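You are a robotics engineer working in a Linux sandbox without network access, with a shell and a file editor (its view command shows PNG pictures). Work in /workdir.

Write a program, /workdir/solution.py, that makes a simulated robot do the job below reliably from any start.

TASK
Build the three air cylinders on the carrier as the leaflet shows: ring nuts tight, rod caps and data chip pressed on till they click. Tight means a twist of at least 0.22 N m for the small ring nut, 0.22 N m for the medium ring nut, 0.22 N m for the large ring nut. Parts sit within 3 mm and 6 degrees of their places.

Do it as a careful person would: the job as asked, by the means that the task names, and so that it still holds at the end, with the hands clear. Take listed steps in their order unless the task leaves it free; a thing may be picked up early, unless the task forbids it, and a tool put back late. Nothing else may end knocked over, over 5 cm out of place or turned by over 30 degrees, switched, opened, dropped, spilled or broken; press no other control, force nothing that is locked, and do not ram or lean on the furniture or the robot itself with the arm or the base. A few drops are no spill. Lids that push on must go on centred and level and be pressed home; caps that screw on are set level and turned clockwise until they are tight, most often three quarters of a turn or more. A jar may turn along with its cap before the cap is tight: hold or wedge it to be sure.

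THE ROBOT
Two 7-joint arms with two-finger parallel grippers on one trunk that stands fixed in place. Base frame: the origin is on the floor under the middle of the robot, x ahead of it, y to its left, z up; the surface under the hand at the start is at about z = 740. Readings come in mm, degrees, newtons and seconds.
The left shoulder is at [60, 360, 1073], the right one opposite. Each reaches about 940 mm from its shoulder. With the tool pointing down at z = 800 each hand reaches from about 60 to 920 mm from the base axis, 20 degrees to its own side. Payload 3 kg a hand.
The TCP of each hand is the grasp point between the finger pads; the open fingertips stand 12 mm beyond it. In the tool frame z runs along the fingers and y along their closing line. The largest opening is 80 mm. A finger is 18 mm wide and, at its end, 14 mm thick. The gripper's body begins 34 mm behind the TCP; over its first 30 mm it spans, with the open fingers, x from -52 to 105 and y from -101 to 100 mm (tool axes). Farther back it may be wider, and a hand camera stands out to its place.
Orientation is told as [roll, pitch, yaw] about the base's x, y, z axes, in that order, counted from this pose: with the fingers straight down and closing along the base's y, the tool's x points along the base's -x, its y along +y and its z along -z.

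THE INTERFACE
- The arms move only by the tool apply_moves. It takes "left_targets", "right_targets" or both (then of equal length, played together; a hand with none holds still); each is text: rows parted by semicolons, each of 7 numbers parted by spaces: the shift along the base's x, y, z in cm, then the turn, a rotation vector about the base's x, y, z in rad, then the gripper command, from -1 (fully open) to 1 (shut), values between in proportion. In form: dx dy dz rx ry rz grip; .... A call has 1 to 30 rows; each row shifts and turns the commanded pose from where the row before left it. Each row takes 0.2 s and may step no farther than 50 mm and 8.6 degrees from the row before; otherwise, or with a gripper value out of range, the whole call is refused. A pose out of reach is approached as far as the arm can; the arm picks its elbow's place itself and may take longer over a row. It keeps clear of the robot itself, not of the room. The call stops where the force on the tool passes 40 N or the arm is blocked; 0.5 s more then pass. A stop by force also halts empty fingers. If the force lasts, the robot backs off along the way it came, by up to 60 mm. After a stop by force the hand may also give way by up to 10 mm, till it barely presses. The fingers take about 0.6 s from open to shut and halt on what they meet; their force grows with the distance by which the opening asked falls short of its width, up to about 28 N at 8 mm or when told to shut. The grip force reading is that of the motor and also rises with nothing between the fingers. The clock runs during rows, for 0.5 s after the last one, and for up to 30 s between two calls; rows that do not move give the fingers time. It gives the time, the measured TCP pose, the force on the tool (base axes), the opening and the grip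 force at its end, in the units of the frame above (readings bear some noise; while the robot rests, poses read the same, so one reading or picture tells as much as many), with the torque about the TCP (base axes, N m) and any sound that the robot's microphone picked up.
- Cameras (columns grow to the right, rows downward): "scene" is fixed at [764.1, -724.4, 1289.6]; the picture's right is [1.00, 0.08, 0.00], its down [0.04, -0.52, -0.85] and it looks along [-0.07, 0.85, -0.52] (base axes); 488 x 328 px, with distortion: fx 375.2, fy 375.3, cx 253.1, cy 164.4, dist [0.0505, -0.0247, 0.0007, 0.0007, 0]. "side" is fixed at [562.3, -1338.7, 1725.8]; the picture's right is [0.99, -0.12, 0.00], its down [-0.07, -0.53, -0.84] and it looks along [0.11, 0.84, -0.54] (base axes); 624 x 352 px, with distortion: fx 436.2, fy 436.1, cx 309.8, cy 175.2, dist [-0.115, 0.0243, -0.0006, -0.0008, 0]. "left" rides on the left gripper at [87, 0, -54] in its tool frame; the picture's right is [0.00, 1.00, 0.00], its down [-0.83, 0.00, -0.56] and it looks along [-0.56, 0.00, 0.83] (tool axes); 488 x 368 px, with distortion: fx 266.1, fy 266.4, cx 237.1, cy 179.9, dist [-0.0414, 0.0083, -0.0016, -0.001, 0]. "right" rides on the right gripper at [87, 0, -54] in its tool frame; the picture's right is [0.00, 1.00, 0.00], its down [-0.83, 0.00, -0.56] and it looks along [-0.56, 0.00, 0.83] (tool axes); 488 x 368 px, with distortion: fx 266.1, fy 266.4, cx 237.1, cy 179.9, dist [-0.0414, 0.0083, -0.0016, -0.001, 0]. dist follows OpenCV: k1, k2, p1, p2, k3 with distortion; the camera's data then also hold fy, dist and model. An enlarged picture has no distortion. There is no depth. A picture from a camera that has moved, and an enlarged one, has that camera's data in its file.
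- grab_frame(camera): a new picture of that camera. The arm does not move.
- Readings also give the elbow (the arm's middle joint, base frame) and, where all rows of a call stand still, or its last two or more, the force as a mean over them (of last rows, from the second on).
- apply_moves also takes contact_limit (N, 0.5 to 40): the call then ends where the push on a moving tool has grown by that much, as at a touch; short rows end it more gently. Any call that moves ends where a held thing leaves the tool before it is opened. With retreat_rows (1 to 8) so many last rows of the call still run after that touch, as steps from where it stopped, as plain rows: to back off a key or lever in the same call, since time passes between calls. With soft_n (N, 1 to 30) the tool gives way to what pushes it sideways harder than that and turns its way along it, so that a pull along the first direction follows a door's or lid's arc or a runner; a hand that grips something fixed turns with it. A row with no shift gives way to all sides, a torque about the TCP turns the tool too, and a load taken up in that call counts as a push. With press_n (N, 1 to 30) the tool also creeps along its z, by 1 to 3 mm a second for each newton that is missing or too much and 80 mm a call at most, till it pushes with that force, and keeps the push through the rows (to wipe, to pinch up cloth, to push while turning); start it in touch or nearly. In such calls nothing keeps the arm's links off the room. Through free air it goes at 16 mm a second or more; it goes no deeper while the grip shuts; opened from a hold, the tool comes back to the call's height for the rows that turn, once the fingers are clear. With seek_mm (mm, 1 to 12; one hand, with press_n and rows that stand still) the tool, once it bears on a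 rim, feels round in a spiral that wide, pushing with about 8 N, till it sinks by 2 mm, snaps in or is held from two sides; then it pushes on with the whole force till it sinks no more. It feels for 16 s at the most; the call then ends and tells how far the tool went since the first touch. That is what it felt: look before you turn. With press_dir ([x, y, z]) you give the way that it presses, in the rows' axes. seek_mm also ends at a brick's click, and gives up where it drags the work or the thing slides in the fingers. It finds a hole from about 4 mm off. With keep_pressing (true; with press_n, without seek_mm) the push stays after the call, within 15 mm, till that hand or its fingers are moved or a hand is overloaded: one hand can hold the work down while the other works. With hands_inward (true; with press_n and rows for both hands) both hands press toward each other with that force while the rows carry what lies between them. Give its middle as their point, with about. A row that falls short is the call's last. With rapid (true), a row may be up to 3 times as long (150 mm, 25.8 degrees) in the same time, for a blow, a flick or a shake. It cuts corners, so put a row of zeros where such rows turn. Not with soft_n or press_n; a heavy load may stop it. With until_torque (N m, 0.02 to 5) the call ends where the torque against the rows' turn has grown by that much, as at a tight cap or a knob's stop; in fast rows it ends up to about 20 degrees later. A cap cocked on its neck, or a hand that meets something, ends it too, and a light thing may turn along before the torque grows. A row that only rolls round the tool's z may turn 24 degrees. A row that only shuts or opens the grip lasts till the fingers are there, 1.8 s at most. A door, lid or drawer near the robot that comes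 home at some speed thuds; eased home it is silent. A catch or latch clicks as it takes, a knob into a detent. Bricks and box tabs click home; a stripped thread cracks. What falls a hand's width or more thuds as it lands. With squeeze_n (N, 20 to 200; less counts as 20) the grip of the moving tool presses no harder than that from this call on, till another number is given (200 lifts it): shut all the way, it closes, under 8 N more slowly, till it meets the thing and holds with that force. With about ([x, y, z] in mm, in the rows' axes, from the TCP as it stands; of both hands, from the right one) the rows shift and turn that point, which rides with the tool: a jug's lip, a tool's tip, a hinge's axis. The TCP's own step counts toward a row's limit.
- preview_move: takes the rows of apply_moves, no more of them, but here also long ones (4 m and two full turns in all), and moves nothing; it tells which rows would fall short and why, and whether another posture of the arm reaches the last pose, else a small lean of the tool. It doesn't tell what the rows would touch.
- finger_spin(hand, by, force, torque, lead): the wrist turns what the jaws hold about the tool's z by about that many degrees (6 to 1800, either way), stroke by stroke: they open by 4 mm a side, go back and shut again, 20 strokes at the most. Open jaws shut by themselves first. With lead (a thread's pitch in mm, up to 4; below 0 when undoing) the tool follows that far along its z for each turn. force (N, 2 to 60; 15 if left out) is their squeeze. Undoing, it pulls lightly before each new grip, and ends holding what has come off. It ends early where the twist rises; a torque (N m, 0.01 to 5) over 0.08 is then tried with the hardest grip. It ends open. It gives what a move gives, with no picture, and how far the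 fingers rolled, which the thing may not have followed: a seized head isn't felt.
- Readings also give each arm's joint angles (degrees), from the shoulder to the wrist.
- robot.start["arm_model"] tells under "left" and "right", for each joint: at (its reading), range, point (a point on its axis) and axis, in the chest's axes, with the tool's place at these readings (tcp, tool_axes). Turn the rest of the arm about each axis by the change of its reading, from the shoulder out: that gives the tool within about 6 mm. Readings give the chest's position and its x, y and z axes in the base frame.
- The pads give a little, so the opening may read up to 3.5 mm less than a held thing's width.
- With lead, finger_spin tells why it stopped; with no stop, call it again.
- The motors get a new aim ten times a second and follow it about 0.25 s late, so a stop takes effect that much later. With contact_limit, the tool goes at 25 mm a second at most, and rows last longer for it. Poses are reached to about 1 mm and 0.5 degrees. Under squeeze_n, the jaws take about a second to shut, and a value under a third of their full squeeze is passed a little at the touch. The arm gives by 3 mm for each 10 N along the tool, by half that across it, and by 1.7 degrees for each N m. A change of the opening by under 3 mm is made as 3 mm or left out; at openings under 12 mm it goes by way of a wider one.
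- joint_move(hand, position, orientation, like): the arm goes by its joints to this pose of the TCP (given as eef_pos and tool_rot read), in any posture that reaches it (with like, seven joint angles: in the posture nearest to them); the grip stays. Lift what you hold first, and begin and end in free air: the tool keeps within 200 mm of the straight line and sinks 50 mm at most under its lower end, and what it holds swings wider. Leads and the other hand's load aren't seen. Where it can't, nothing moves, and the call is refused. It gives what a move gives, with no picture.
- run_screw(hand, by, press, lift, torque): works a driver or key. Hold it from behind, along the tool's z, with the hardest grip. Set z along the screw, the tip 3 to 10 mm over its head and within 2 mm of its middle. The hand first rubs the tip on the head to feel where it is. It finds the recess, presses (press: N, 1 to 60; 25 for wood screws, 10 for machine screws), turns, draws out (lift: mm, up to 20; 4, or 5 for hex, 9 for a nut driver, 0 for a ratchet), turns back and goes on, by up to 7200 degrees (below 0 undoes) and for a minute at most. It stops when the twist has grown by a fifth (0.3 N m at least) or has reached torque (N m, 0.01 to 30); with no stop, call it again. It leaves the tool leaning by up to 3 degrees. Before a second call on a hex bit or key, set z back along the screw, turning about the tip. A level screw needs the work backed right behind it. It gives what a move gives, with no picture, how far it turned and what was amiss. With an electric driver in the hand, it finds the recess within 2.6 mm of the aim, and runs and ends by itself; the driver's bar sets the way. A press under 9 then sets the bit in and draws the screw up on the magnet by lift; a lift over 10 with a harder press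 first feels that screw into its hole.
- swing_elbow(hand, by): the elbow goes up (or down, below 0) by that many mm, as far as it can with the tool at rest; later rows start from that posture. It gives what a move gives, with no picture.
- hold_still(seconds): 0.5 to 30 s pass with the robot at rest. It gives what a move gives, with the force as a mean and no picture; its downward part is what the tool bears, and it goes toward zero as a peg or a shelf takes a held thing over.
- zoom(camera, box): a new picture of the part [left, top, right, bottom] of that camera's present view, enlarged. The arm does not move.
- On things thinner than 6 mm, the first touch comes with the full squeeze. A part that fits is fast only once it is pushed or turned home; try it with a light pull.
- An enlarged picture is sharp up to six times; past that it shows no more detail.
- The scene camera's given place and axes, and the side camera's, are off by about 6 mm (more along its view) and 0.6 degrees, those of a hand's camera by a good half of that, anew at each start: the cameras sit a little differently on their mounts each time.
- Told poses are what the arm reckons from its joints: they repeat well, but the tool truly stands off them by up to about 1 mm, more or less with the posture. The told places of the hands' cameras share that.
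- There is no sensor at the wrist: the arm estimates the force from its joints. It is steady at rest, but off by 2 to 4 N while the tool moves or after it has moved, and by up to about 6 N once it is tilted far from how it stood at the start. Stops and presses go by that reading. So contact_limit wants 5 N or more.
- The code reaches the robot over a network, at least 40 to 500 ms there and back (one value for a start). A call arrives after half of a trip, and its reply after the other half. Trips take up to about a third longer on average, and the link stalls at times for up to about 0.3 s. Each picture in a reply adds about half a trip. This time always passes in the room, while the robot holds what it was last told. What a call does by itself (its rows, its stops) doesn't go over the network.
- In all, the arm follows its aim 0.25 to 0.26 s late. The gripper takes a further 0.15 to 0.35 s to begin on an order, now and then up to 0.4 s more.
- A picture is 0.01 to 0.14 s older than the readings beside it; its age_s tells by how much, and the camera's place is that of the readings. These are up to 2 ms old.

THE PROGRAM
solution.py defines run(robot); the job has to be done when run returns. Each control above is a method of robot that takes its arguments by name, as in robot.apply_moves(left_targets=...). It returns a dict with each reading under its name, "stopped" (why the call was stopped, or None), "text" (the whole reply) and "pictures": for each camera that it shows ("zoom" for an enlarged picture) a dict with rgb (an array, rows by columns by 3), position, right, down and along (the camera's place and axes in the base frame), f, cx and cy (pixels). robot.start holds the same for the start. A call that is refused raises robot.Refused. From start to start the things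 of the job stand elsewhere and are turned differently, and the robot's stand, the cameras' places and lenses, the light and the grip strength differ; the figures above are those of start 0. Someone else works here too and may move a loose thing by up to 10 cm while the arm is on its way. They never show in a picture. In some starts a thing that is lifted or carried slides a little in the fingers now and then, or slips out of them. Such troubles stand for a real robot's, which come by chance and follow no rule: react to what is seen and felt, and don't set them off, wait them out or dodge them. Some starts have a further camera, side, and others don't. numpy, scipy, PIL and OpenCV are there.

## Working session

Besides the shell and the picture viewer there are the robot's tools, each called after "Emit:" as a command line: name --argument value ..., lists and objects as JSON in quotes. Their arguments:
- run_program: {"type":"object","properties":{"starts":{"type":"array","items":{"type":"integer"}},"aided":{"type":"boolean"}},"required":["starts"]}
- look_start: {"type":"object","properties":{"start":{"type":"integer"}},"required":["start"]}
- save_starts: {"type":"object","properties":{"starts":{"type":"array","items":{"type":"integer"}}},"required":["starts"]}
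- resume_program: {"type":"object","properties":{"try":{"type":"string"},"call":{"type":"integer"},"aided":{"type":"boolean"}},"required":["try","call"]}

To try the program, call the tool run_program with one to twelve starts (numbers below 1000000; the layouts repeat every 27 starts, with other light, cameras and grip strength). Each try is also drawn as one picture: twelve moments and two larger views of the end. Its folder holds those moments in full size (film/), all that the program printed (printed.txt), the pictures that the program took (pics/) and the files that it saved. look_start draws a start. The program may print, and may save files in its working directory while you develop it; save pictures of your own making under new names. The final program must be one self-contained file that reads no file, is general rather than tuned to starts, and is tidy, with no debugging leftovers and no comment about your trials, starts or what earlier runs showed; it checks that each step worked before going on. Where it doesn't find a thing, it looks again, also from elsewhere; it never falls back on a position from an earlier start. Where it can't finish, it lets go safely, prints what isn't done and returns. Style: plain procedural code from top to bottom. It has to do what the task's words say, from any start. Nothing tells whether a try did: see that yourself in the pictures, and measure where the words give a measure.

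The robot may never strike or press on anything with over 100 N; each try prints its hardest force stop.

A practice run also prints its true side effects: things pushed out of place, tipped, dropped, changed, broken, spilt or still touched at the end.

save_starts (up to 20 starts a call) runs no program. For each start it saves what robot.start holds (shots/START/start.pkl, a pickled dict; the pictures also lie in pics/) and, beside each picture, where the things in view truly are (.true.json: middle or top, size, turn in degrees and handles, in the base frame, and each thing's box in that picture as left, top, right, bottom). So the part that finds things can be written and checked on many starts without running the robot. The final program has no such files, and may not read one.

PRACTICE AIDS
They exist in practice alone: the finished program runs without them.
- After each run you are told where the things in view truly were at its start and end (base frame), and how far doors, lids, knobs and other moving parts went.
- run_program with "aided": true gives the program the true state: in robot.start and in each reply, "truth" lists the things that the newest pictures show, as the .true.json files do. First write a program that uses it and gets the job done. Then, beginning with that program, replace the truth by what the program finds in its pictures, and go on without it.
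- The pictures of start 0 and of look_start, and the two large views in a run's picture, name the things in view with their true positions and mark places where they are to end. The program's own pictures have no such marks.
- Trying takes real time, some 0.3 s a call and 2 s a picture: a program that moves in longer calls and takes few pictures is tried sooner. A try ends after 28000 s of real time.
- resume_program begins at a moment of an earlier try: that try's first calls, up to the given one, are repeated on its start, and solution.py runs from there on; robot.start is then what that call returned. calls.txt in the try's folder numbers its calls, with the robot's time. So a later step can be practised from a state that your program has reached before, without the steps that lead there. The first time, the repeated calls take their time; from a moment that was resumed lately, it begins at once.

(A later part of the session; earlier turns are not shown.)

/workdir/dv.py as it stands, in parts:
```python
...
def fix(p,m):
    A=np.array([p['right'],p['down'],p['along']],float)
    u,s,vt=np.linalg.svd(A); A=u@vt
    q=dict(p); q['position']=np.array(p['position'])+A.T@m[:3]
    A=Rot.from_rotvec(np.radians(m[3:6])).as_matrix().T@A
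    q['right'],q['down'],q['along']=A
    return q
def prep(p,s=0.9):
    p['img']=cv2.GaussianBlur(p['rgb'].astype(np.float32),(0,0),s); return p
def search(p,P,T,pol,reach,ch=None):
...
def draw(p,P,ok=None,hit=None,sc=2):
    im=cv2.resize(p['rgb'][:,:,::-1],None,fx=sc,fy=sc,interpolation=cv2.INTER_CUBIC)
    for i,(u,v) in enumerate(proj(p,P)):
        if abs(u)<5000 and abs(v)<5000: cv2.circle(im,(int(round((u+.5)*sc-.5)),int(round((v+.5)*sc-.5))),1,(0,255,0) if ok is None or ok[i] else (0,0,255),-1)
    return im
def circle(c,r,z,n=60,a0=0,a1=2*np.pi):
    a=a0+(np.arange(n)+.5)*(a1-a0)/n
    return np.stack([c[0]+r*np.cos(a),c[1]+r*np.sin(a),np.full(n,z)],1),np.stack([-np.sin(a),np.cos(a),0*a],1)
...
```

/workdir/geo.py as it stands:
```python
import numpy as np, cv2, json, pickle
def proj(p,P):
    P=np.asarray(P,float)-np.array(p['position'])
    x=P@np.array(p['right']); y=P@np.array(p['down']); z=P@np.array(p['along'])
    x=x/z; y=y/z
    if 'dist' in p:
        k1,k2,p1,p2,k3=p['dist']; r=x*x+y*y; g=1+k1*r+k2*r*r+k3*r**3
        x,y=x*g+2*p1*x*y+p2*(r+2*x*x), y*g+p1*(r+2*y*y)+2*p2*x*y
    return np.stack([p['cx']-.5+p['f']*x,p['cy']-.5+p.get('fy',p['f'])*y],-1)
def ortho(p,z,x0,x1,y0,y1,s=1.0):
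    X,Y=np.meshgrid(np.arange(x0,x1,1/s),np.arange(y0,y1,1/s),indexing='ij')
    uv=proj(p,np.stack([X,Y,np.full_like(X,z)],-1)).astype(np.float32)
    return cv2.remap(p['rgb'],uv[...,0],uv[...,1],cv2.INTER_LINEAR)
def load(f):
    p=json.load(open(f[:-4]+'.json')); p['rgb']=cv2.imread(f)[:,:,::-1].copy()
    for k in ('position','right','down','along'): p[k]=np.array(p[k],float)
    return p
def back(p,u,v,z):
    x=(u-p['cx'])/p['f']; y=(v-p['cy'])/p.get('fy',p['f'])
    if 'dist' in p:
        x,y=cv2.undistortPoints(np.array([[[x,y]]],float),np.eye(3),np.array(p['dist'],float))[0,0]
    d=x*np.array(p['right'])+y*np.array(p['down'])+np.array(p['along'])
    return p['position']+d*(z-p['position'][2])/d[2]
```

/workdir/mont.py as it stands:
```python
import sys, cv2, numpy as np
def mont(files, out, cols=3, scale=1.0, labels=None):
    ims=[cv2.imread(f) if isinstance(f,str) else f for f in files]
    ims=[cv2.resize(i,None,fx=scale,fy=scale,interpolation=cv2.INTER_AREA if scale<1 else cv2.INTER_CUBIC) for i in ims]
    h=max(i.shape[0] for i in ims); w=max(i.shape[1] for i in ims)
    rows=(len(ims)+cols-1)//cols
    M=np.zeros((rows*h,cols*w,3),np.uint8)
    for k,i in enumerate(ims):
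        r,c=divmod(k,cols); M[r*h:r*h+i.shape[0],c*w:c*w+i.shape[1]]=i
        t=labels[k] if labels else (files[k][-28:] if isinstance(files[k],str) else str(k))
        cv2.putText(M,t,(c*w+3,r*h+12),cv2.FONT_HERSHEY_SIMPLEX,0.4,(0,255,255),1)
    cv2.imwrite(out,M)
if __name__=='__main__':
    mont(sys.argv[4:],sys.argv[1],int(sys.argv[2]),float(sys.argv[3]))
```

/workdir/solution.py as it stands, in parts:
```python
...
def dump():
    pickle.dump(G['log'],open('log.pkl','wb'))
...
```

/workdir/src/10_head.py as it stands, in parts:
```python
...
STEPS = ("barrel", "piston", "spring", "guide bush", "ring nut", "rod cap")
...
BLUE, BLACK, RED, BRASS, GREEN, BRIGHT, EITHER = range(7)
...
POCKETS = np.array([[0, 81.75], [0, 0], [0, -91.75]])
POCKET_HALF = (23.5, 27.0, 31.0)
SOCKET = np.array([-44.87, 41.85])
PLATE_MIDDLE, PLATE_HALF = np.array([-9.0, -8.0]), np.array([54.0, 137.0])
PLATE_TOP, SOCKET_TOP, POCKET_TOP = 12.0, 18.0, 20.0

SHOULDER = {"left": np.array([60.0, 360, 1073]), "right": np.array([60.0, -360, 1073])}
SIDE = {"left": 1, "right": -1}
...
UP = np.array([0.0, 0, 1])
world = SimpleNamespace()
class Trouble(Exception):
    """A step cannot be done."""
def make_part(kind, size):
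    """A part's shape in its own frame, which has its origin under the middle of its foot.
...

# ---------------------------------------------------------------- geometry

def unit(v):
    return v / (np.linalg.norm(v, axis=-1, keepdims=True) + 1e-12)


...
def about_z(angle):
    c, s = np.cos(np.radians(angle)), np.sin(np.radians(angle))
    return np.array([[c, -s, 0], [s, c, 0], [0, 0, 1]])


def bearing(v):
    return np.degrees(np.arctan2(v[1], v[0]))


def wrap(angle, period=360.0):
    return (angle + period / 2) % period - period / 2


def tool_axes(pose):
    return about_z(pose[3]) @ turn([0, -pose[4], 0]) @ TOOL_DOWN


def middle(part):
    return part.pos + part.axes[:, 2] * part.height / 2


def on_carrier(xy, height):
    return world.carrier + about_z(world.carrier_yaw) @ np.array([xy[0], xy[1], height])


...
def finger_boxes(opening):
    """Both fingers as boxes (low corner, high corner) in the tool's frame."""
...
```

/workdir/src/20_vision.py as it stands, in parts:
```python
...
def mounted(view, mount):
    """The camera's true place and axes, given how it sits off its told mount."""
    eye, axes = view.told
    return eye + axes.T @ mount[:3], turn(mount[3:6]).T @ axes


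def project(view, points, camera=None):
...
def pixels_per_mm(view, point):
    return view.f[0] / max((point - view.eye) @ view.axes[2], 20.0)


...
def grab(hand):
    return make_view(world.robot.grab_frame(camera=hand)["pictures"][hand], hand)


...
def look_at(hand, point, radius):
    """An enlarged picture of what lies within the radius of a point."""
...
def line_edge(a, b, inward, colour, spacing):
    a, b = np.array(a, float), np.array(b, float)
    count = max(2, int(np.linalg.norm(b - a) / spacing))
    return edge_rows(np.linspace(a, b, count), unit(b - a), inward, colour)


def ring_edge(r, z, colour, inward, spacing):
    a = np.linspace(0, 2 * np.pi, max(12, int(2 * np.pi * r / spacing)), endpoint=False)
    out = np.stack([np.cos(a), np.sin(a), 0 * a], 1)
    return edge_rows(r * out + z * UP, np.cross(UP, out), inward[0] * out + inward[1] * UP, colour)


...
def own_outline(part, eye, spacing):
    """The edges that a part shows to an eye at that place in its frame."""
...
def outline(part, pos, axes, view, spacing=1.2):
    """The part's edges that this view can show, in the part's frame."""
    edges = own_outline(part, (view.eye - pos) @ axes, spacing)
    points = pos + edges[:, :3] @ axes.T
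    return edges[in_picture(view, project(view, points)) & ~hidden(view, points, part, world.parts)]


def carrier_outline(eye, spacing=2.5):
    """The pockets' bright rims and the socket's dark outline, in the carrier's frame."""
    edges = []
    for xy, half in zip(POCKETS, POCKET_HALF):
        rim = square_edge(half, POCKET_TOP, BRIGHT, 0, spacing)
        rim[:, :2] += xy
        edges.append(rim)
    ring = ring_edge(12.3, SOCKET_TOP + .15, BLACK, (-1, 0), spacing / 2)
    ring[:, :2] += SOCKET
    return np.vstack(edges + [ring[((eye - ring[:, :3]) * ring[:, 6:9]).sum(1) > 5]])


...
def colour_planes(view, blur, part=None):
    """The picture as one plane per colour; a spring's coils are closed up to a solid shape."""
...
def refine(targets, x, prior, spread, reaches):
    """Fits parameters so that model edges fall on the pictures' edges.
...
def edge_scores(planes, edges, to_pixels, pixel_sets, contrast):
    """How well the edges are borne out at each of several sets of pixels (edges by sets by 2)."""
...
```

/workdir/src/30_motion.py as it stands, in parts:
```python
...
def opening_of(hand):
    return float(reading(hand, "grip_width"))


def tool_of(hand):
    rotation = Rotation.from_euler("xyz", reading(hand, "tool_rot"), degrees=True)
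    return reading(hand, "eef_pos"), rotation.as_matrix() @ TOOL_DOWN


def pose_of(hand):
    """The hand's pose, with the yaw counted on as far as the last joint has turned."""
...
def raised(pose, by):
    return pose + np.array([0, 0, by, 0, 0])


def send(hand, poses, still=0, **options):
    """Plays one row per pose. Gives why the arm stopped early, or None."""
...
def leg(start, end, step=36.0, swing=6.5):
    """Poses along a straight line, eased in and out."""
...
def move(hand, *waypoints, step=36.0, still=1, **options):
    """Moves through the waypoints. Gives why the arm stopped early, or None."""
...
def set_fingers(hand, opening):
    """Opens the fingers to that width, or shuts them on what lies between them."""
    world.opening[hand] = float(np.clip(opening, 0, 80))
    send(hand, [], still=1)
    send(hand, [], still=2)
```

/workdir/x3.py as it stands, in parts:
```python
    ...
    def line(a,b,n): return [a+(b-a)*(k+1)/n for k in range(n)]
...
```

```bash
cd /workdir; cat > tmp/e.py <<'E'
import sys; sys.path.insert(0,'/workdir')
from dv import *
np.set_printoptions(precision=2,suppress=True,linewidth=200)
L=pickle.load(open('runs/004_start0/log.pkl','rb'))
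cal=pickle.load(open(f'tmp/cal_left.pkl','rb'))[14:]
V=[prep(fix(L[i],cal)) for i in (4,5,6,7)]
def model(x,p):
    r=p['reading']; P=np.array(r['left_eef_pos']); R=Rot.from_euler('xyz',r['left_tool_rot'],degrees=True).as_matrix()@np.diag([-1,1,-1]); h=r['left_grip_width']/2
    E=[]
    for s in(1,-1):
        for a,b in (([x[0],s*(h+1.5)+x[3],x[2]],[x[0],s*(h+8)+x[3],x[2]]),([x[0],s*(h+x[1])+x[3],-4],[x[0],s*(h+x[1])+x[3],10])):
            a,b=np.array(a),np.array(b); E.append((np.linspace(a,b,12),np.tile((b-a)/np.linalg.norm(b-a),(12,1))))
    return P+np.vstack([e[0] for e in E])@R.T,np.vstack([e[1] for e in E])@R.T
x=np.array([9,9.5,12.2,0])
for mm in (2,1.5,1,.5,.5):
    C=[search(p,*model(x,p),np.zeros(48),mm*5.5) for p in V]
    r=least_squares(lambda x:np.concatenate([((proj(p,model(x,p)[0])-c[0])*c[1]).sum(1)[c[2]]/5.5 for p,c in zip(V,C)]),x,loss='cauchy',f_scale=mm/4); x=r.x
print(x,np.median(abs(r.fun)))
mont([draw(p,model(x,p)[0],c[2],sc=1)[100:300] for p,c in zip(V,C)],'tmp/m.png',2,1.5)
E
python3 tmp/e.py
```

```text
[13.24  7.85  6.66 -0.74] 0.037777654941511224
```

View /workdir/tmp/m.png

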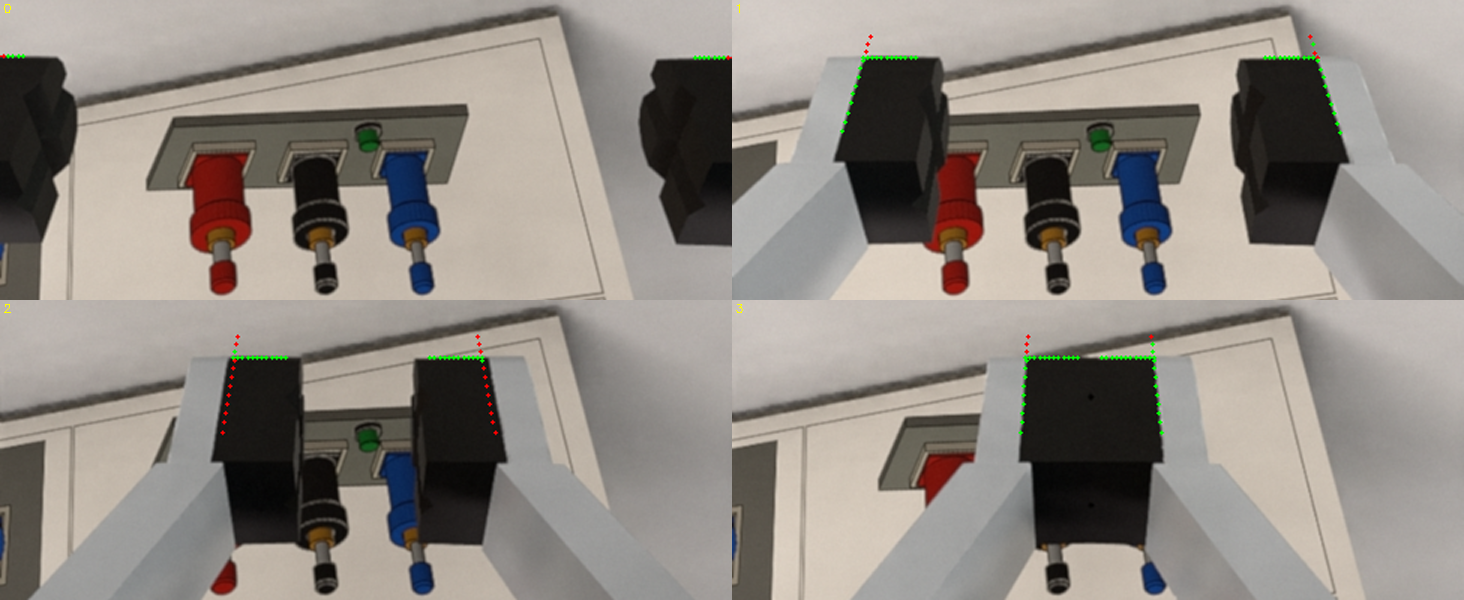

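```bash
cd /workdir; sed -i 's/for i in (4,5,6,7)\]/for i in (4,5,6)]/' tmp/e.py; python3 tmp/e.py
```

```text
[ 8.13  9.74 11.   -0.67] 0.029024562077739388
```

```bash
cd /workdir; cat > tmp/f.py <<'E'
import sys; sys.path.insert(0,'/workdir')
from dv import *
from geo import load
np.set_printoptions(precision=1,suppress=True,linewidth=200)
Z={n:load(f'runs/003_start7/pics/00{i}_zoom.png') for i,n in enumerate(('all','a','b','c','d','e','f'),1)}
obs=[('a',(179,188),(0,0),(-1,1)),('b',(1305,67),(781,0),(1,1)),('d',(1406,827),(781,523),(1,0)),('f',(866,1283),(781,1046),(-1,0))]
def P(x,u,w):
    c,s=np.cos(np.radians(x[2])),np.sin(np.radians(x[2])); a=np.radians(x[3])
    return np.array([x[0],x[1],741])+u*np.array([s,-c,0])+w*np.array([c*np.cos(a),s*np.cos(a),np.sin(a)])
r=least_squares(lambda x:np.concatenate([proj(Z[n],P(x,k[0]*x[4],k[1]*x[5]))-((np.array(uv)-o+.5)/1.6-.5) for n,uv,o,k in obs]),[900,150,0,60,200,300])
print(r.x,r.fun); x=r.x
print('stand corner',back(Z['c'],141/1.6,(914-523)/1.6,740),P(x,-x[4],0))
U,Wd=np.meshgrid(np.arange(-230,230,.5),np.arange(350,-10,-.5))
uv=proj(Z['all'],P(x,U[...,None],Wd[...,None])).astype(np.float32)
im=cv2.remap(Z['all']['rgb'],uv[...,0],uv[...,1],cv2.INTER_CUBIC)[:,:,::-1].copy()
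ov=im.copy()
for a in range(-220,230,20): cv2.line(ov,((a+230)*2,0),((a+230)*2,1000),(0,0,255) if a%100==0 else (0,255,255))
for a in range(0,350,20): cv2.line(ov,(0,(350-a)*2),(2000,(350-a)*2),(0,0,255) if a%100==0 else (0,255,255))
cv2.imwrite('tmp/m.png',cv2.addWeighted(im,.75,ov,.25,0))
E
python3 tmp/f.py
```

```text
[904.9 225.1   2.7  60.4 218.4 308.2] [-0.3 -1.6  0.3  2.1 -0.3 -0.8  0.2  0.5]
stand corner [1087.9  451.2  740. ] [894.6 443.2 741. ]
```

View /workdir/tmp/m.png

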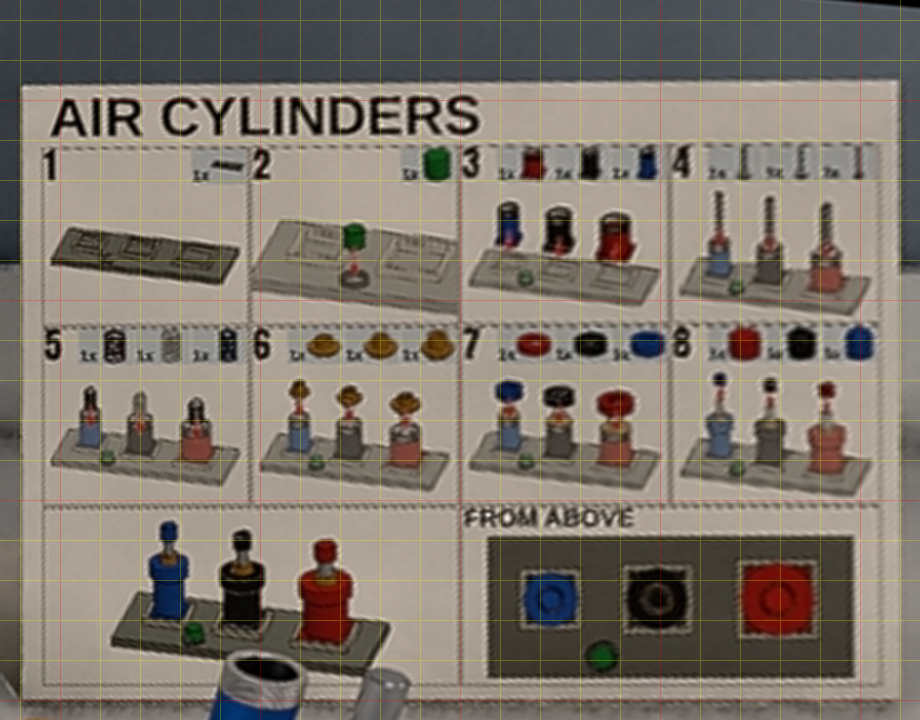

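```bash
cd /workdir/src; python3 - <<'E'
s=open('10_head.py').read()
s=s.replace('''SHOULDER =''','''# The leaflet's frame has its origin at the middle of its lower edge.
LEAFLET_HALF, LEAFLET_LENGTH, LEAFLET_SLOPE = 219.0, 309.0, np.radians(60.4)

SHOULDER =''')
s=s.replace('''    return world.carrier + about_z(world.carrier_yaw) @ np.array([xy[0], xy[1], height])''','''    return world.carrier.pos + world.carrier.axes @ np.array([xy[0], xy[1], height])''')
s=s.replace('''# ---------------------------------------------------------------- geometry
''','''def make_carrier(pos, yaw):
    return SimpleNamespace(kind="carrier", pos=pos, axes=about_z(yaw), height=2 * POCKET_TOP, radius=120.0)


# ---------------------------------------------------------------- geometry
''')
open('10_head.py','w').write(s)
s=open('20_vision.py').read()
s=s.replace('''    edges = own_outline(part, (view.eye - pos) @ axes, spacing)
''','''    eye = (view.eye - pos) @ axes
    edges = carrier_outline(eye, 2 * spacing) if part.kind == "carrier" else own_outline(part, eye, spacing)
''').replace("def carrier_outline(eye, spacing=2.5):","def carrier_outline(eye, spacing):")
open('20_vision.py','w').write(s)
s=open('30_motion.py').read()
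s=s.replace('''    send(hand, [], still=1)
    send(hand, [], still=2)
''','''    send(hand, [], still=1)
''')
open('30_motion.py','w').write(s)
E
cat > 40_plan.py <<'E'
# ---------------------------------------------------------------- room for the hand

def box_surface(low, high, spacing):
    lines = [np.linspace(a, b, int(np.ceil((b - a) / spacing)) + 1) for a, b in zip(low, high)]
    grid = np.stack(np.meshgrid(*lines), -1).reshape(-1, 3)
    return grid[((grid == low) | (grid == high)).any(1)]


BODY = np.vstack([box_surface(low, high, spacing) for low, high, spacing in (
    ([-19, -98, -42], [19, 98, -34], 7), ([-25, -104, -70], [25, 104, -42], 9),
    ([-32, -104, -125], [32, 104, -70], 14), ([-53, -16, -85], [-29, 16, -43], 8),
    ([28, -8, -102], [80, 8, -66], 9), ([75, -17, -86], [115, 17, -58], 8), ([82, -17, -58], [104, 17, -46], 8),
    ([-46, -46, -260], [46, 46, -102], 16))])


def wrist_of(hand, pose):
    """The wrist's middle: 207 mm behind the TCP and 88 mm off the tool's axis, toward the shoulder."""
    axis = tool_axes(pose)[:, 2]
    back = pose[:3] - 207 * axis
    toward = SHOULDER[hand] - back
    return back + 88 * unit(toward - axis * (toward @ axis))


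def stretch(hand, pose):
    return np.linalg.norm(wrist_of(hand, pose) - SHOULDER[hand])


def winding(hand, pose):
    """Roughly the last joint's angle in this pose."""
    return SIDE[hand] * (pose[3] - bearing(pose[:3] - SHOULDER[hand]))


def reachable(hand, pose, limit=714.0):
    return 330 < stretch(hand, pose) < limit and -192 < winding(hand, pose) < 100


def hand_points(hand, pose, opening):
    """Points all over the fingers, the hand, the wrist and the lower side of the forearm."""
    fingers = [box_surface(low, high, 5) for low, high in finger_boxes(opening)]
    points = pose[:3] + np.vstack(fingers + [BODY]) @ tool_axes(pose).T
    wrist = wrist_of(hand, pose)
    along = unit(SHOULDER[hand] - wrist)
    across = unit(np.cross(along, UP))
    angle, length = np.meshgrid(np.linspace(-1.6, 1.6, 13), np.arange(-45, 260, 15.0))
    arm = (wrist + length.reshape(-1, 1) * along + 85 * np.sin(angle).reshape(-1, 1) * across
           - 58 * np.cos(angle).reshape(-1, 1) * UP)
    return np.vstack([points, arm])


def columns_of(part):
    """A part as upright columns that stand on the table: rows of x, y, radius and top."""
    solid = part.solid + ([(part.foot * 1.4, 0, 8)] if part.foot else [])
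    slant = np.sqrt(max(0.0, 1 - part.axes[2, 2] ** 2))
    rows = []
    for r, bottom, top in solid:
        for z in np.linspace(bottom, top, 2 + int(slant * (top - bottom) / 6)):
            centre = part.pos + z * part.axes[:, 2]
            rows.append([centre[0], centre[1], r, centre[2] + r * slant])
    return np.array(rows[1::2] if slant < .05 and part.axes[2, 2] > 0 else rows)


def obstacles(*leave_out):
    kept = [p for p in world.parts if p.pos is not None and not any(p is q for q in leave_out)]
    return np.vstack([columns_of(p) for p in kept] + [np.zeros((0, 4))])


def leaflet_gap(points):
    back, across, height = ((points - world.leaflet.pos) @ world.leaflet.axes).T
    sheet = height * np.cos(LEAFLET_SLOPE) - back * np.sin(LEAFLET_SLOPE)
    return np.max([np.abs(across) - LEAFLET_HALF, sheet, height - LEAFLET_LENGTH * np.sin(LEAFLET_SLOPE)], 0)


def carrier_gap(points):
    local = (points - world.carrier.pos) @ world.carrier.axes
    blocks = [(PLATE_MIDDLE, PLATE_HALF, PLATE_TOP), (SOCKET, 12.3, SOCKET_TOP)]
    blocks += [(xy, half, POCKET_TOP) for xy, half in zip(POCKETS, POCKET_HALF)]
    return np.min([np.maximum((np.abs(local[:, :2] - xy) - half).max(1), local[:, 2] - top)
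                   for xy, half, top in blocks], 0)


def clearance(points, columns, far=30.0):
    """The least gap between the points and the parts, the carrier and the leaflet."""
    gap = min(far, leaflet_gap(points).min() - 5)
    points = points[points[:, 2] < max(columns[:, 3].max(initial=0), world.carrier.pos[2] + POCKET_TOP) + far]
    if not len(points):
        return gap
    low, high = points.min(0) - far, points.max(0) + far
    near = columns[((columns[:, :2] + columns[:, 2:3] > low[:2]) & (columns[:, :2] - columns[:, 2:3] < high[:2])).all(1)
                   & (columns[:, 3] > low[2])]
    aside = np.hypot(points[:, 0, None] - near[:, 0], points[:, 1, None] - near[:, 1]) - near[:, 2]
    gap = np.maximum(aside, points[:, 2, None] - near[:, 3]).min(initial=gap)
    return min(gap, carrier_gap(points).min())


def part_points(part, pos, axes):
    """Points round a part's rims, were it placed so."""
    solid = part.solid + ([(part.foot * 1.4, 0, 8)] if part.foot else [])
    rims = [ring_edge(r, z, 0, (0, 0), 6)[:, :3] for r, bottom, top in solid
            for z in np.linspace(bottom, top, 2 + int((top - bottom) / 12))]
    return pos + np.vstack(rims) @ axes.T


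def carried(pose, grip):
    """Where a held part is when the hand stands in this pose: (pos, axes)."""
    tool = tool_axes(pose)
    return pose[:3] + tool @ grip[0], tool @ grip[1]


def travel_clearance(hand, poses, columns):
    part = world.held[hand]
    gaps = []
    for pose in poses:
        points = hand_points(hand, pose, max(opening_of(hand), world.opening[hand]))
        if part is not None:
            points = np.vstack([points, part_points(part, *carried(pose, part.grip))])
        gaps.append(min(clearance(points, columns), points[:, 2].min() - world.carrier.pos[2]))
    return min(gaps)


def within_reach(hand, pose):
    """The pose, drawn in toward the shoulder as far as the arm needs it."""
    pose = pose.copy()
    while stretch(hand, pose) > 714:
        pose[:2] -= 2 * unit(pose[:2] - SHOULDER[hand][:2])
    return pose


def route(hand, goal):
    """Waypoints to the goal: straight up, across as low as is safe, and straight down."""
    start, columns = pose_of(hand), obstacles(world.held[hand])
    count = 2 + int(max(np.linalg.norm(goal[:2] - start[:2]) / 18, np.abs(goal[3:] - start[3:]).max() / 9))
    share = np.linspace(0, 1, count)[:, None]
    for pull in (0, 60, 130):
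        for height in np.arange(min(start[2], goal[2]), world.carrier.pos[2] + 330, 15):
            poses = start + share * (goal - start)
            poses[:, 2] = np.maximum(poses[:, 2], height)
            poses[:, 0] -= pull * np.sin(np.pi * share[:, 0])
            poses = [poses[0]] + [within_reach(hand, p) for p in poses[1:-1]] + [poses[-1]]
            need = min(18.0, travel_clearance(hand, [raised(poses[0], 40), raised(poses[-1], 40)], columns) - 1)
            if need > 0 and all(travel_clearance(hand, [p], columns) >= need for p in poses):
                return poses
    raise Trouble(f"no free way for the {hand} hand")


def travel(hand, goal, still=1):
    """Takes the hand to a pose over whatever stands in between."""
    goal = np.array(goal, float)
    start, across = pose_of(hand), np.array(route(hand, goal))
    poses = leg(start, across[0]) if across[0, 2] > start[2] + .5 else []
    steps = np.diff(across, axis=0)
    effort = np.maximum(np.linalg.norm(steps[:, :3], axis=1) / 38, np.hypot(steps[:, 3], steps[:, 4]) / 7)
    done = np.concatenate([[0], np.cumsum(effort + 1e-6)])
    marks = np.array(leg(np.zeros(5), np.array([done[-1], 0, 0, 0, 0]), 1.0))[:, 0]
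    poses += list(np.stack([np.interp(marks, done, column) for column in across.T], 1))
    if across[-1, 2] > goal[2] + .5:
        poses += leg(across[-1], goal)
    stopped = send(hand, poses, still)
    if stopped:
        raise Trouble(f"the {hand} arm was stopped on its way ({stopped})")


E
cat > 45_calib.py <<'E'
# ---------------------------------------------------------------- calibrating the hand cameras

def pad_outline(opening):
    """The dark pads' lower and outer edges on the camera's side, in the tool's frame."""
    h = opening / 2
    return np.vstack([edge for s in (1, -1) for edge in (
        line_edge([8.75, s * (h + 1.5), 12], [8.75, s * (h + 8), 12], [0, 0, -1], BLACK, .5),
        line_edge([8.75, s * (h + 9.7), -4], [8.75, s * (h + 9.7), 10], [0, -s, 0], BLACK, 1))])


def solve_mount(views, pad_view):
    """How the camera sits, from views of the carrier and of the pads: (mount, carrier, support)."""
    carrier = world.carrier
    rows, seen, yaws = [], [], []
    for view in views:
        pos, axes, support = fit_part(carrier, [view], (4, 4, 4, .01, .01, .6), pivot=middle(carrier))
        if support > .5:
            rows.append(np.hstack([-view.told[1].T, np.eye(3)]))
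            seen.append(pos - carrier.pos - (view.eye - view.told[0]))
            yaws.append(bearing(axes[:, 0]))
    if len(rows) < 3:
        return None, None, 0.0
    first = np.linalg.lstsq(np.vstack(rows + [np.diag([.02] * 5 + [.2])]), np.concatenate(seen + [np.zeros(6)]),
                            rcond=None)[0]

    def placed(x):
        return carrier.pos + x[6:9], about_z(x[9])

    def carrier_target(view):
        def pixels_for(x, points):
            return project(view, placed(x)[0] + points @ placed(x)[1].T, mounted(view, x))
        return (colour_planes(view, .7), pixels_per_mm(view, carrier.pos),
                lambda x: outline(carrier, *placed(x), view), pixels_for)

    def pad_pixels(x, points):
        return project(pad_view, pad_view.tcp + (points + [0, x[10], 0]) @ pad_view.tool.T, mounted(pad_view, x))

    x = np.array([*first[:3], 0, 0, 0, *first[3:], np.median(yaws), 0])
    prior = np.array([0] * 9 + [x[9], 0])
    spread = np.array([4, 4, 4, .6, .6, .6, 30, 30, 5, 5, 1])
    targets = [carrier_target(view) for view in views]
    x, _ = refine(targets, x, np.concatenate([x[:3], prior[3:]]), spread, (2.0, 1.2))
    pad_edges, pad_planes = pad_outline(pad_view.opening), colour_planes(pad_view, .7)
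    rise = np.arange(-12, 12.1, .4)[:, None] * np.concatenate([views[0].told[1] @ UP, np.zeros(5), [1, 0, 0]])
    pixel_sets = np.stack([pad_pixels(x + r, pad_edges[:, :3]) for r in rise], 1)
    x = x + rise[edge_scores(colour_planes(pad_view, 2.0), pad_edges, lambda p: pad_pixels(x, p), pixel_sets, 20).argmax()]
    targets.append((pad_planes, pixels_per_mm(pad_view, pad_view.tcp), lambda x: pad_edges, pad_pixels))
    x, support = refine(targets, x, prior, spread, (1.5, 1.0, .7, .6))
    return x[:6], make_carrier(placed(x)[0], x[9]), support


def calibrate(hand):
    """Looks at the carrier from three sides and works out how the hand's camera sits."""
    side, views = SIDE[hand], []
    world.opening[hand] = 44.0
    offset = np.array([-35.0, 0]) if hand == "left" else np.array([-85.0, -85])
    for yaw in (0, 65 * side, -65 * side):
        pose = within_reach(hand, np.array([*on_carrier(offset, 145), yaw, 0]))
        travel(hand, pose, still=2)
        spots = ([-12, 45], [0, -50]) if hand == "left" else ([-5, -45],)
        views += [look_at(hand, on_carrier(xy, POCKET_TOP), 62) for xy in spots]
        if yaw == 0:
            pad_view = look_at(hand, pose[:3] - 5 * UP, 32)
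    mount, carrier, support = solve_mount(views, pad_view)
    if support < .6:
        raise Trouble(f"the {hand} camera could not be calibrated on the carrier")
    world.mount[hand] = mount
    return carrier


E
cat > 50_handle.py <<'E'
# ---------------------------------------------------------------- taking and setting down parts

def grasp_pose(part, yaw, pitch, short=0.0):
    """The pose that takes an upright part; a leaning hand may stop a little short of its axis."""
    slant, sign = np.radians(abs(pitch)), np.sign(pitch)
    tip = 12.2 * np.cos(slant) + 9 * np.sin(slant)
    floor = {"guide bush": 10.8, "rod cap": 3.0, "ring nut": 3.0, "data chip": 3.0}.get(part.kind, 0)
    height = max(part.hold - 12.2 + min(tip, 12.2) - (3 if pitch else 0), floor + tip)
    aside = about_z(yaw)[:, 0] * sign * (3 * np.sin(slant) + short)
    return np.array([*(part.pos - aside + height * UP), yaw, pitch])


def grasp_room(hand, part, pose, opening, columns):
    points = hand_points(hand, pose, opening)
    body = points[((points - pose[:3]) @ tool_axes(pose))[:, 2] < -33]
    return min(clearance(points, columns), clearance(body, columns_of(part)) + 3,
               body[:, 2].min() - world.carrier.pos[2] - 2)


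def grasps(hand, part, pitches):
    """Ways to take the part where it stands, best first: (merit, room, pose, opening)."""
    columns, found = obstacles(part), []
    ahead = bearing(part.pos - SHOULDER[hand])
    for pitch in pitches:
        for wound in np.arange(-190, 100, 10):
            pose = grasp_pose(part, ahead + SIDE[hand] * wound, pitch)
            if pitch and not reachable(hand, pose, 708):
                pose = grasp_pose(part, pose[3], pitch, 5.0)
            if reachable(hand, pose) and (not pitch or pitch * np.cos(np.radians(wound)) > 0):
                for play in (16, 9):
                    opening = min(80.0, part.width + play)
                    room = grasp_room(hand, part, pose, opening, columns)
                    merit = (min(room, 12) + min(room, 25) / 10 - abs(wound) / 60 - abs(pitch) / 8 - (16 - play) / 3
                             - max(0.0, stretch(hand, pose) - 705) / 3)
                    found.append((merit, room, pose, opening))
                    if room > 12:
                        break
    return sorted((g for g in found if g[1] > 2), key=lambda g: -g[0])


def spot_part(hand, part, spread=(3, 3, .4, .05, .05, 3)):
    """Looks at a part from where the hand is and corrects its place. Gives whether it is there."""
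    view = look_at(hand, middle(part), part.radius + part.height * .35 + 2.5 * spread[0] + 4)
    spread = np.array(spread, float)
    spread[5] = spread[5] if part.foot else .01
    pos, axes, support = fit_part(part, [view], spread)
    if support > .45:
        part.pos, part.axes = pos, axes
    return support > .45


def check_grip(hand, part, spread=(1.5, .7, 1.5, .3, 2, 1.5)):
    """Looks how the part sits in the fingers. Gives whether it is there."""
    tcp, tool = tool_of(hand)
    part.pos, part.axes = tcp + tool @ part.grip[0], tool @ part.grip[1]
    view = look_at(hand, middle(part), part.radius + part.height * .35 + 2.5 * spread[0] + 4)
    spread = np.array(spread, float)
    spread[5] = spread[5] if part.foot else .01
    pos, axes, support = fit_part(part, [view], spread, tool, tcp + 3 * tool[:, 2])
    if support > .4:
        part.pos, part.axes = pos, axes
        part.grip = ((pos - tcp) @ tool, tool.T @ axes)
    return support > .4


def pick(hand, part, pose, opening):
    """Takes the part with the planned grasp and lifts it a little."""
    world.opening[hand] = opening
    above = max(25.0, part.pos[2] + part.height + 28 - pose[2])
    travel(hand, raised(pose, above), still=2)
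    planned = part.pos.copy()
    if not spot_part(hand, part):
        raise Trouble(f"the {part.name} is not where it was")
    pose = pose + np.array([*(part.pos - planned), 0, 0])
    move(hand, raised(pose, above - 4), raised(pose, 8), step=12)
    stopped = move(hand, pose, step=4, contact_limit=10)
    spot_part(hand, part, (.8, .8, .4, .05, .05, 1))
    set_fingers(hand, 0)
    tcp, tool = tool_of(hand)
    offset = (part.pos - tcp) @ tool
    part.grip = (offset * [1, 0, 1], tool.T @ part.axes)
    world.held[hand] = part
    move(hand, raised(pose_of(hand), 15), step=8)
    check_grip(hand, part)


def pose_for(part, pos, yaw):
    """The hand's pose at that yaw which holds the part upright at pos."""
    lean = part.grip[1][:, 2]
    pose = np.array([0, 0, 0, yaw, np.degrees(np.arctan2(-lean[0], -lean[2]))])
    pose[:3] = pos - tool_axes(pose) @ part.grip[0]
    return pose


def let_go(hand, part, play=10.0, rise=30.0):
    set_fingers(hand, part.width + play)
    tcp, tool = tool_of(hand)
    world.held[hand] = None
    move(hand, raised(pose_of(hand), 8), raised(pose_of(hand), rise), step=15, still=2)


E
cat > 90_run.py <<'E'
def begin(robot):
    world.robot, world.reply = robot, robot.start
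    world.mount = {hand: np.zeros(6) for hand in SIDE}
    world.opening = {hand: 80.0 for hand in SIDE}
    world.held = {hand: None for hand in SIDE}
    world.parts = [make_part("data chip", 0)] + [make_part(kind, size) for kind in STEPS for size in range(3)]
    world.lens = {hand: grab(hand) for hand in SIDE}


E
cd ..; cat > dev.py <<'E'
# ---- development only
import pickle, time, os, sys
np.set_printoptions(precision=2,suppress=True,linewidth=200)
DEV=SimpleNamespace(n=0,calls=0,fits=[])
def P(name): return next(p for p in world.parts if p.name==name)
def st(h='left'):
    r=world.reply
    extra=' | '.join(l for l in r['text'].split('\n') if not l.startswith(('left_','right_','chest','time_s')) and 'joints allow' not in l)
    return f"[{DEV.calls}] t={r['time_s']} {pose_of(h)} F={r[h+'_wrist_force']} M={r[h+'_moment']} w={r[h+'_grip_width']} gf={r[h+'_finger_force']} {extra}"
class Counter:
    def __init__(s,r): s._r=r; s.start=r.start; s.Refused=r.Refused
    def __getattr__(s,n):
        f=getattr(s._r,n)
        def g(**k):
            r=f(**k); DEV.calls+=1; return r
        return g
def overlay(view,part,pos,axes):
    im=np.ascontiguousarray(view.rgb[:,:,::-1])
    e=outline(part,pos,axes,view)
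    for u,v in project(view,pos+e[:,:3]@axes.T): cv2.circle(im,(int(u*16),int(v*16)),12,(0,255,0),-1,cv2.LINE_AA,4)
    return im
_fit_part=fit_part
def fit_part(part,views,spread,frame=None,pivot=None):
    pos,axes,sup=_fit_part(part,views,spread,frame,pivot)
    if part.kind!='carrier' and getattr(DEV,'verbose',True):
        DEV.n+=1
        os.makedirs('fits',exist_ok=True)
        im=overlay(views[0],part,pos,axes); cv2.putText(im,f'{DEV.n} {part.name} {sup:.2f}',(4,28),0,.6,(0,255,255),2)
        cv2.imwrite(f'fits/{DEV.n:03d}.jpg',im)
        print(f'   fit {DEV.n} {part.name}{" (held)" if frame is not None else ""} sup={sup:.2f} pos={pos} d={pos-part.pos} tilt={np.degrees(axes[:2,2])} yaw={bearing(axes[:,0]):.1f}')
        pickle.dump((part,[vars(v) for v in views],spread,frame,pivot,world.parts,(pos,axes,sup)),open(f'fits/{DEV.n:03d}.pkl','wb'))
    return pos,axes,sup
def save(tag):
    d={k:v for k,v in vars(world).items() if k not in('robot','reply')}
    pickle.dump((d,DEV.calls,DEV.n),open(f'state_{tag}.pkl','wb')); print(f'== state {tag} at call {DEV.calls}')
def restore(robot,path):
    d,DEV.calls,DEV.n=pickle.load(open('/workdir/runs/'+path,'rb'))
    vars(world).update(d); world.robot=Counter(robot); world.reply=robot.start
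E
cat > x4.py <<'E'
def from_truth(robot):
    for t in robot.start['truth']:
        p=P(t['name']); p.pos=np.array([*t['centre'][:2],740.]); p.axes=about_z(t['yaw'])
    for n,xy in (('data chip',(620,139)),('large ring nut',(682,-257)),('large rod cap',(912,558))): P(n).pos=np.array([*xy,740.])
    world.carrier=make_carrier(np.array([765.,160,740]),0)
    world.leaflet=SimpleNamespace(pos=np.array([894.,25,740]),axes=about_z(9.5))
def probe(h,part,pos,yaw,zs,limit=12):
    for z in zs:
        q=pose_for(part,np.array([pos[0],pos[1],z]),yaw)
        s=move(h,q,step=4,contact_limit=limit); print('  z',round(z-740,1),'part',carried(pose_of(h),part.grip)[0]-[pos[0],pos[1],740],st(h))
        if s: break
def run(robot):
    begin(Counter(robot)); from_truth(robot)
    world.carrier=calibrate('left'); print(world.mount,world.carrier.pos,bearing(world.carrier.axes[:,0]))
    save('cal')
    h='left'; T=world.carrier.pos[2]
    part=P('data chip'); g=grasps(h,part,[0])[0]; print(g)
    pick(h,part,*g[2:]); print(st(),part.grip[0])
    seat=on_carrier(SOCKET,12)
    travel(h,pose_for(part,seat+12*UP,0),still=2); check_grip(h,part); print(st())
    save('chip')
    probe(h,part,seat,0,T+np.array([20,18,16,14,13,12,11,10,9,8,7,6,5]),30)
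    let_go(h,part); part.pos=seat; spot_part(h,part,(1,1,2,.5,.5,1))
    part=P('small barrel'); g=grasps(h,part,[0])[0]; print(g)
    pick(h,part,*g[2:]); print(st(),part.grip[0])
    seat=on_carrier(POCKETS[0],12)
    yaw=wrap(pose_of(h)[3]-bearing(part.axes[:,0])+bearing(world.carrier.axes[:,0]),90)
    travel(h,pose_for(part,seat+14*UP,yaw),still=2); check_grip(h,part); print(st())
    yaw=wrap(pose_of(h)[3]-bearing(part.axes[:,0])+bearing(world.carrier.axes[:,0]),90)
    probe(h,part,seat,yaw,T+np.array([22,19,16,13,11,9,7]))
    let_go(h,part); part.pos=seat; part.axes=world.carrier.axes; spot_part(h,part,(1,1,1,.05,.05,1))
    save('barrel')
E
cat > mk.sh <<'E'
#!/bin/bash
cd /workdir; cat src/*.py "$@" > solution.py; python3 -m py_compile solution.py && wc -l solution.py
E
cat > last.sh <<'E'
#!/bin/bash
cd /workdir; d=$(ls -d runs/* | tail -${1:-1} | head -1); echo $d; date; cut -c1-${2:-250} $d/printed.txt
E
chmod +x mk.sh last.sh; ./mk.sh dev.py x4.py
```

```text
942 solution.py
```

Emit:
run_program --starts '[0]' --aided true

```text
start 0: the program ran to its end; ended at 90 s after 58 calls; force stops 1, the hardest at 44 N; side effects: none; picture: runs/007_start0/film.png
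truly, at the start (base frame, mm): small barrel middle [730.0, 349.0, 771.0], turned -114.0 degrees; small piston middle [665.0, -43.0, 788.0], turned -95.0 degrees; small spring middle [735.0, 577.0, 757.0], turned -88.0 degrees; small guide bush middle [759.0, 526.0, 751.0], turned -73.0 degrees; medium barrel middle [810.0, -78.0, 771.0], turned -101.0 degrees; medium piston middle [574.0, 393.0, 788.0], turned -87.0 degrees; medium spring middle [611.0, -137.0, 757.0], turned -117.0 degrees; medium guide bush middle [844.0, 375.0, 751.0], turned -64.0 degrees; large barrel middle [730.0, -55.0, 771.0], turned -71.0 degrees; large piston middle [615.0, 301.0, 788.0], turned -109.0 degrees; large spring middle [574.0, -81.0, 757.0], turned -110.0 degrees; large guide bush middle [828.0, 451.0, 751.0], turned -91.0 degrees; small ring nut middle [796.0, -169.0, 748.0], turned -102.0 degrees; small rod cap middle [683.0, -194.0, 748.0], turned -94.0 degrees; medium ring nut middle [659.0, 550.0, 748.0], turned -84.0 degrees; medium rod cap middle [790.0, -250.0, 748.0], turned -113.0 degrees
truly, at the end (base frame, mm): small barrel middle [766.0, 242.0, 783.0], turned -89.0 degrees; small piston middle [665.0, -43.0, 788.0], turned -95.0 degrees; small spring middle [735.0, 577.0, 757.0], turned -88.0 degrees; small guide bush middle [759.0, 526.0, 751.0], turned -73.0 degrees; medium barrel middle [810.0, -78.0, 771.0], turned -101.0 degrees; medium piston middle [574.0, 393.0, 788.0], turned -87.0 degrees; medium spring middle [611.0, -137.0, 757.0], turned -117.0 degrees; medium guide bush middle [844.0, 375.0, 751.0], turned -64.0 degrees; large barrel middle [730.0, -55.0, 771.0], turned -71.0 degrees; large piston middle [615.0, 301.0, 788.0], turned -109.0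 degrees; large spring middle [574.0, -81.0, 757.0], turned -110.0 degrees; large guide bush middle [828.0, 451.0, 751.0], turned -91.0 degrees; small ring nut middle [796.0, -169.0, 748.0], turned -102.0 degrees; small rod cap middle [683.0, -194.0, 748.0], turned -94.0 degrees; medium ring nut middle [659.0, 550.0, 748.0], turned -84.0 degrees; medium rod cap middle [790.0, -250.0, 748.0], turned -113.0 degrees
ops so far: 1, the hardest at 44 N | stopped in row 3 (left hand): the force on the tool passed its limit at 44 N (the readings are from after the stop); the commanded pose is now the measured one
   fit 5 data chip sup=0.72 pos=[720.12 201.7  750.36] d=[ 0.25  0.11 -0.04] tilt=[-0.71 -0.4 ] yaw=21.7
(np.float64(14.48911520559402), np.float64(24.891152055940196), array([730.  , 349.  , 794.  ,  -0.94,   0.  ]), 49.0)
   fit 6 small barrel sup=0.70 pos=[729.17 348.36 738.3 ] d=[-0.83 -0.64 -1.7 ] tilt=[-0.01  0.  ] yaw=-116.2
   fit 7 small barrel sup=0.79 pos=[730.18 348.38 737.63] d=[ 1.01  0.02 -0.67] tilt=[-0.  0.] yaw=-115.1
   fit 8 small barrel (held) sup=0.80 pos=[730.05 347.5  751.78] d=[ 0.78 -0.69 -0.35] tilt=[0.13 0.16] yaw=-114.3
[46] t=70.8 [728.5 348.2 808.1  -0.9   0.3] F=[-0.2, -0.2, -3.2] M=[-0.13, -0.02, -0.11] w=32.4 gf=27.9 stops so far: 1, the hardest at 44 N [-1.27 -0.68 56.33]
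   fit 9 small barrel (held) sup=0.82 pos=[763.9  241.43 764.52] d=[-0.82 -0.03  0.35] tilt=[0.37 0.4 ] yaw=-89.8
[48] t=74.3 [763.1 241.5 820.5  23.4   0.2] F=[-0.2, -0.6, -3.1] M=[-0.07, -0.03, 0.0] w=32.4 gf=28.2 stops so far: 1, the hardest at 44 N
  z 20.4 part [ 0.03 -0.2  20.13] [49] t=76.7 [763.4 241.3 816.1  23.4   0.7] F=[0.3, -1.0, -2.6] M=[0.11, -0.03, -0.01] w=32.4 gf=28.1 stops so far: 1, the hardest at 44 N
  z 17.4 part [-0.07  0.9  17.73] [50] t=78.0 [763.3 242.4 813.7  23.4   0.7] F=[-0.1, -1.0, -1.9] M=[0.08, -0.01, 0.08] w=32.4 gf=28.3 stops so far: 1, the hardest at 44 N
  z 14.4 part [ 0.7  -0.22 15.24] [51] t=79.2 [763.9 241.2 811.2  23.4   0.9] F=[1.6, -1.4, 0.9] M=[-0.08, 0.08, 0.07] w=32.4 gf=28.2 stops so far: 1, the hardest at 44 N
  z 11.4 part [-0.27 -0.4  10.13] [52] t=80.4 [763.1 241.1 806.1  23.4   0.7] F=[0.5, -2.1, -1.5] M=[-0.02, -0.05, -0.01] w=32.4 gf=27.4 stops so far: 1, the hardest at 44 N
  z 9.4 part [-0.17 -0.4  10.13] [53] t=81.7 [763.2 241.1 806.1  23.3   0.7] F=[-0.4, -3.3, -1.0] M=[-0.13, -0.07, 0.01] w=32.4 gf=28.1 stops so far: 1, the hardest at 44 N
  z 7.4 part [0.81 0.48 9.54] [54] t=82.9 [764.  241.9 805.5  23.3   0.9] F=[1.4, -3.6, 2.7] M=[-0.07, 0.05, -0.02] w=32.4 gf=28.1 stops so far: 1, the hardest at 44 N
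  z 5.4 part [1.63 0.6  9.13] [55] t=84.8 [765.  242.1 805.1  23.3   0.7] F=[1.8, -2.6, 7.7] M=[0.04, 0.09, 0.07] w=32.4 gf=28.5 stops so far: 1, the hardest at 44 N
   fit 10 small barrel sup=0.68 pos=[766.11 242.14 749.29] d=[ 1.49  0.52 -1.11] tilt=[ 0.01 -0.01] yaw=-0.3
== state barrel at call 58
```

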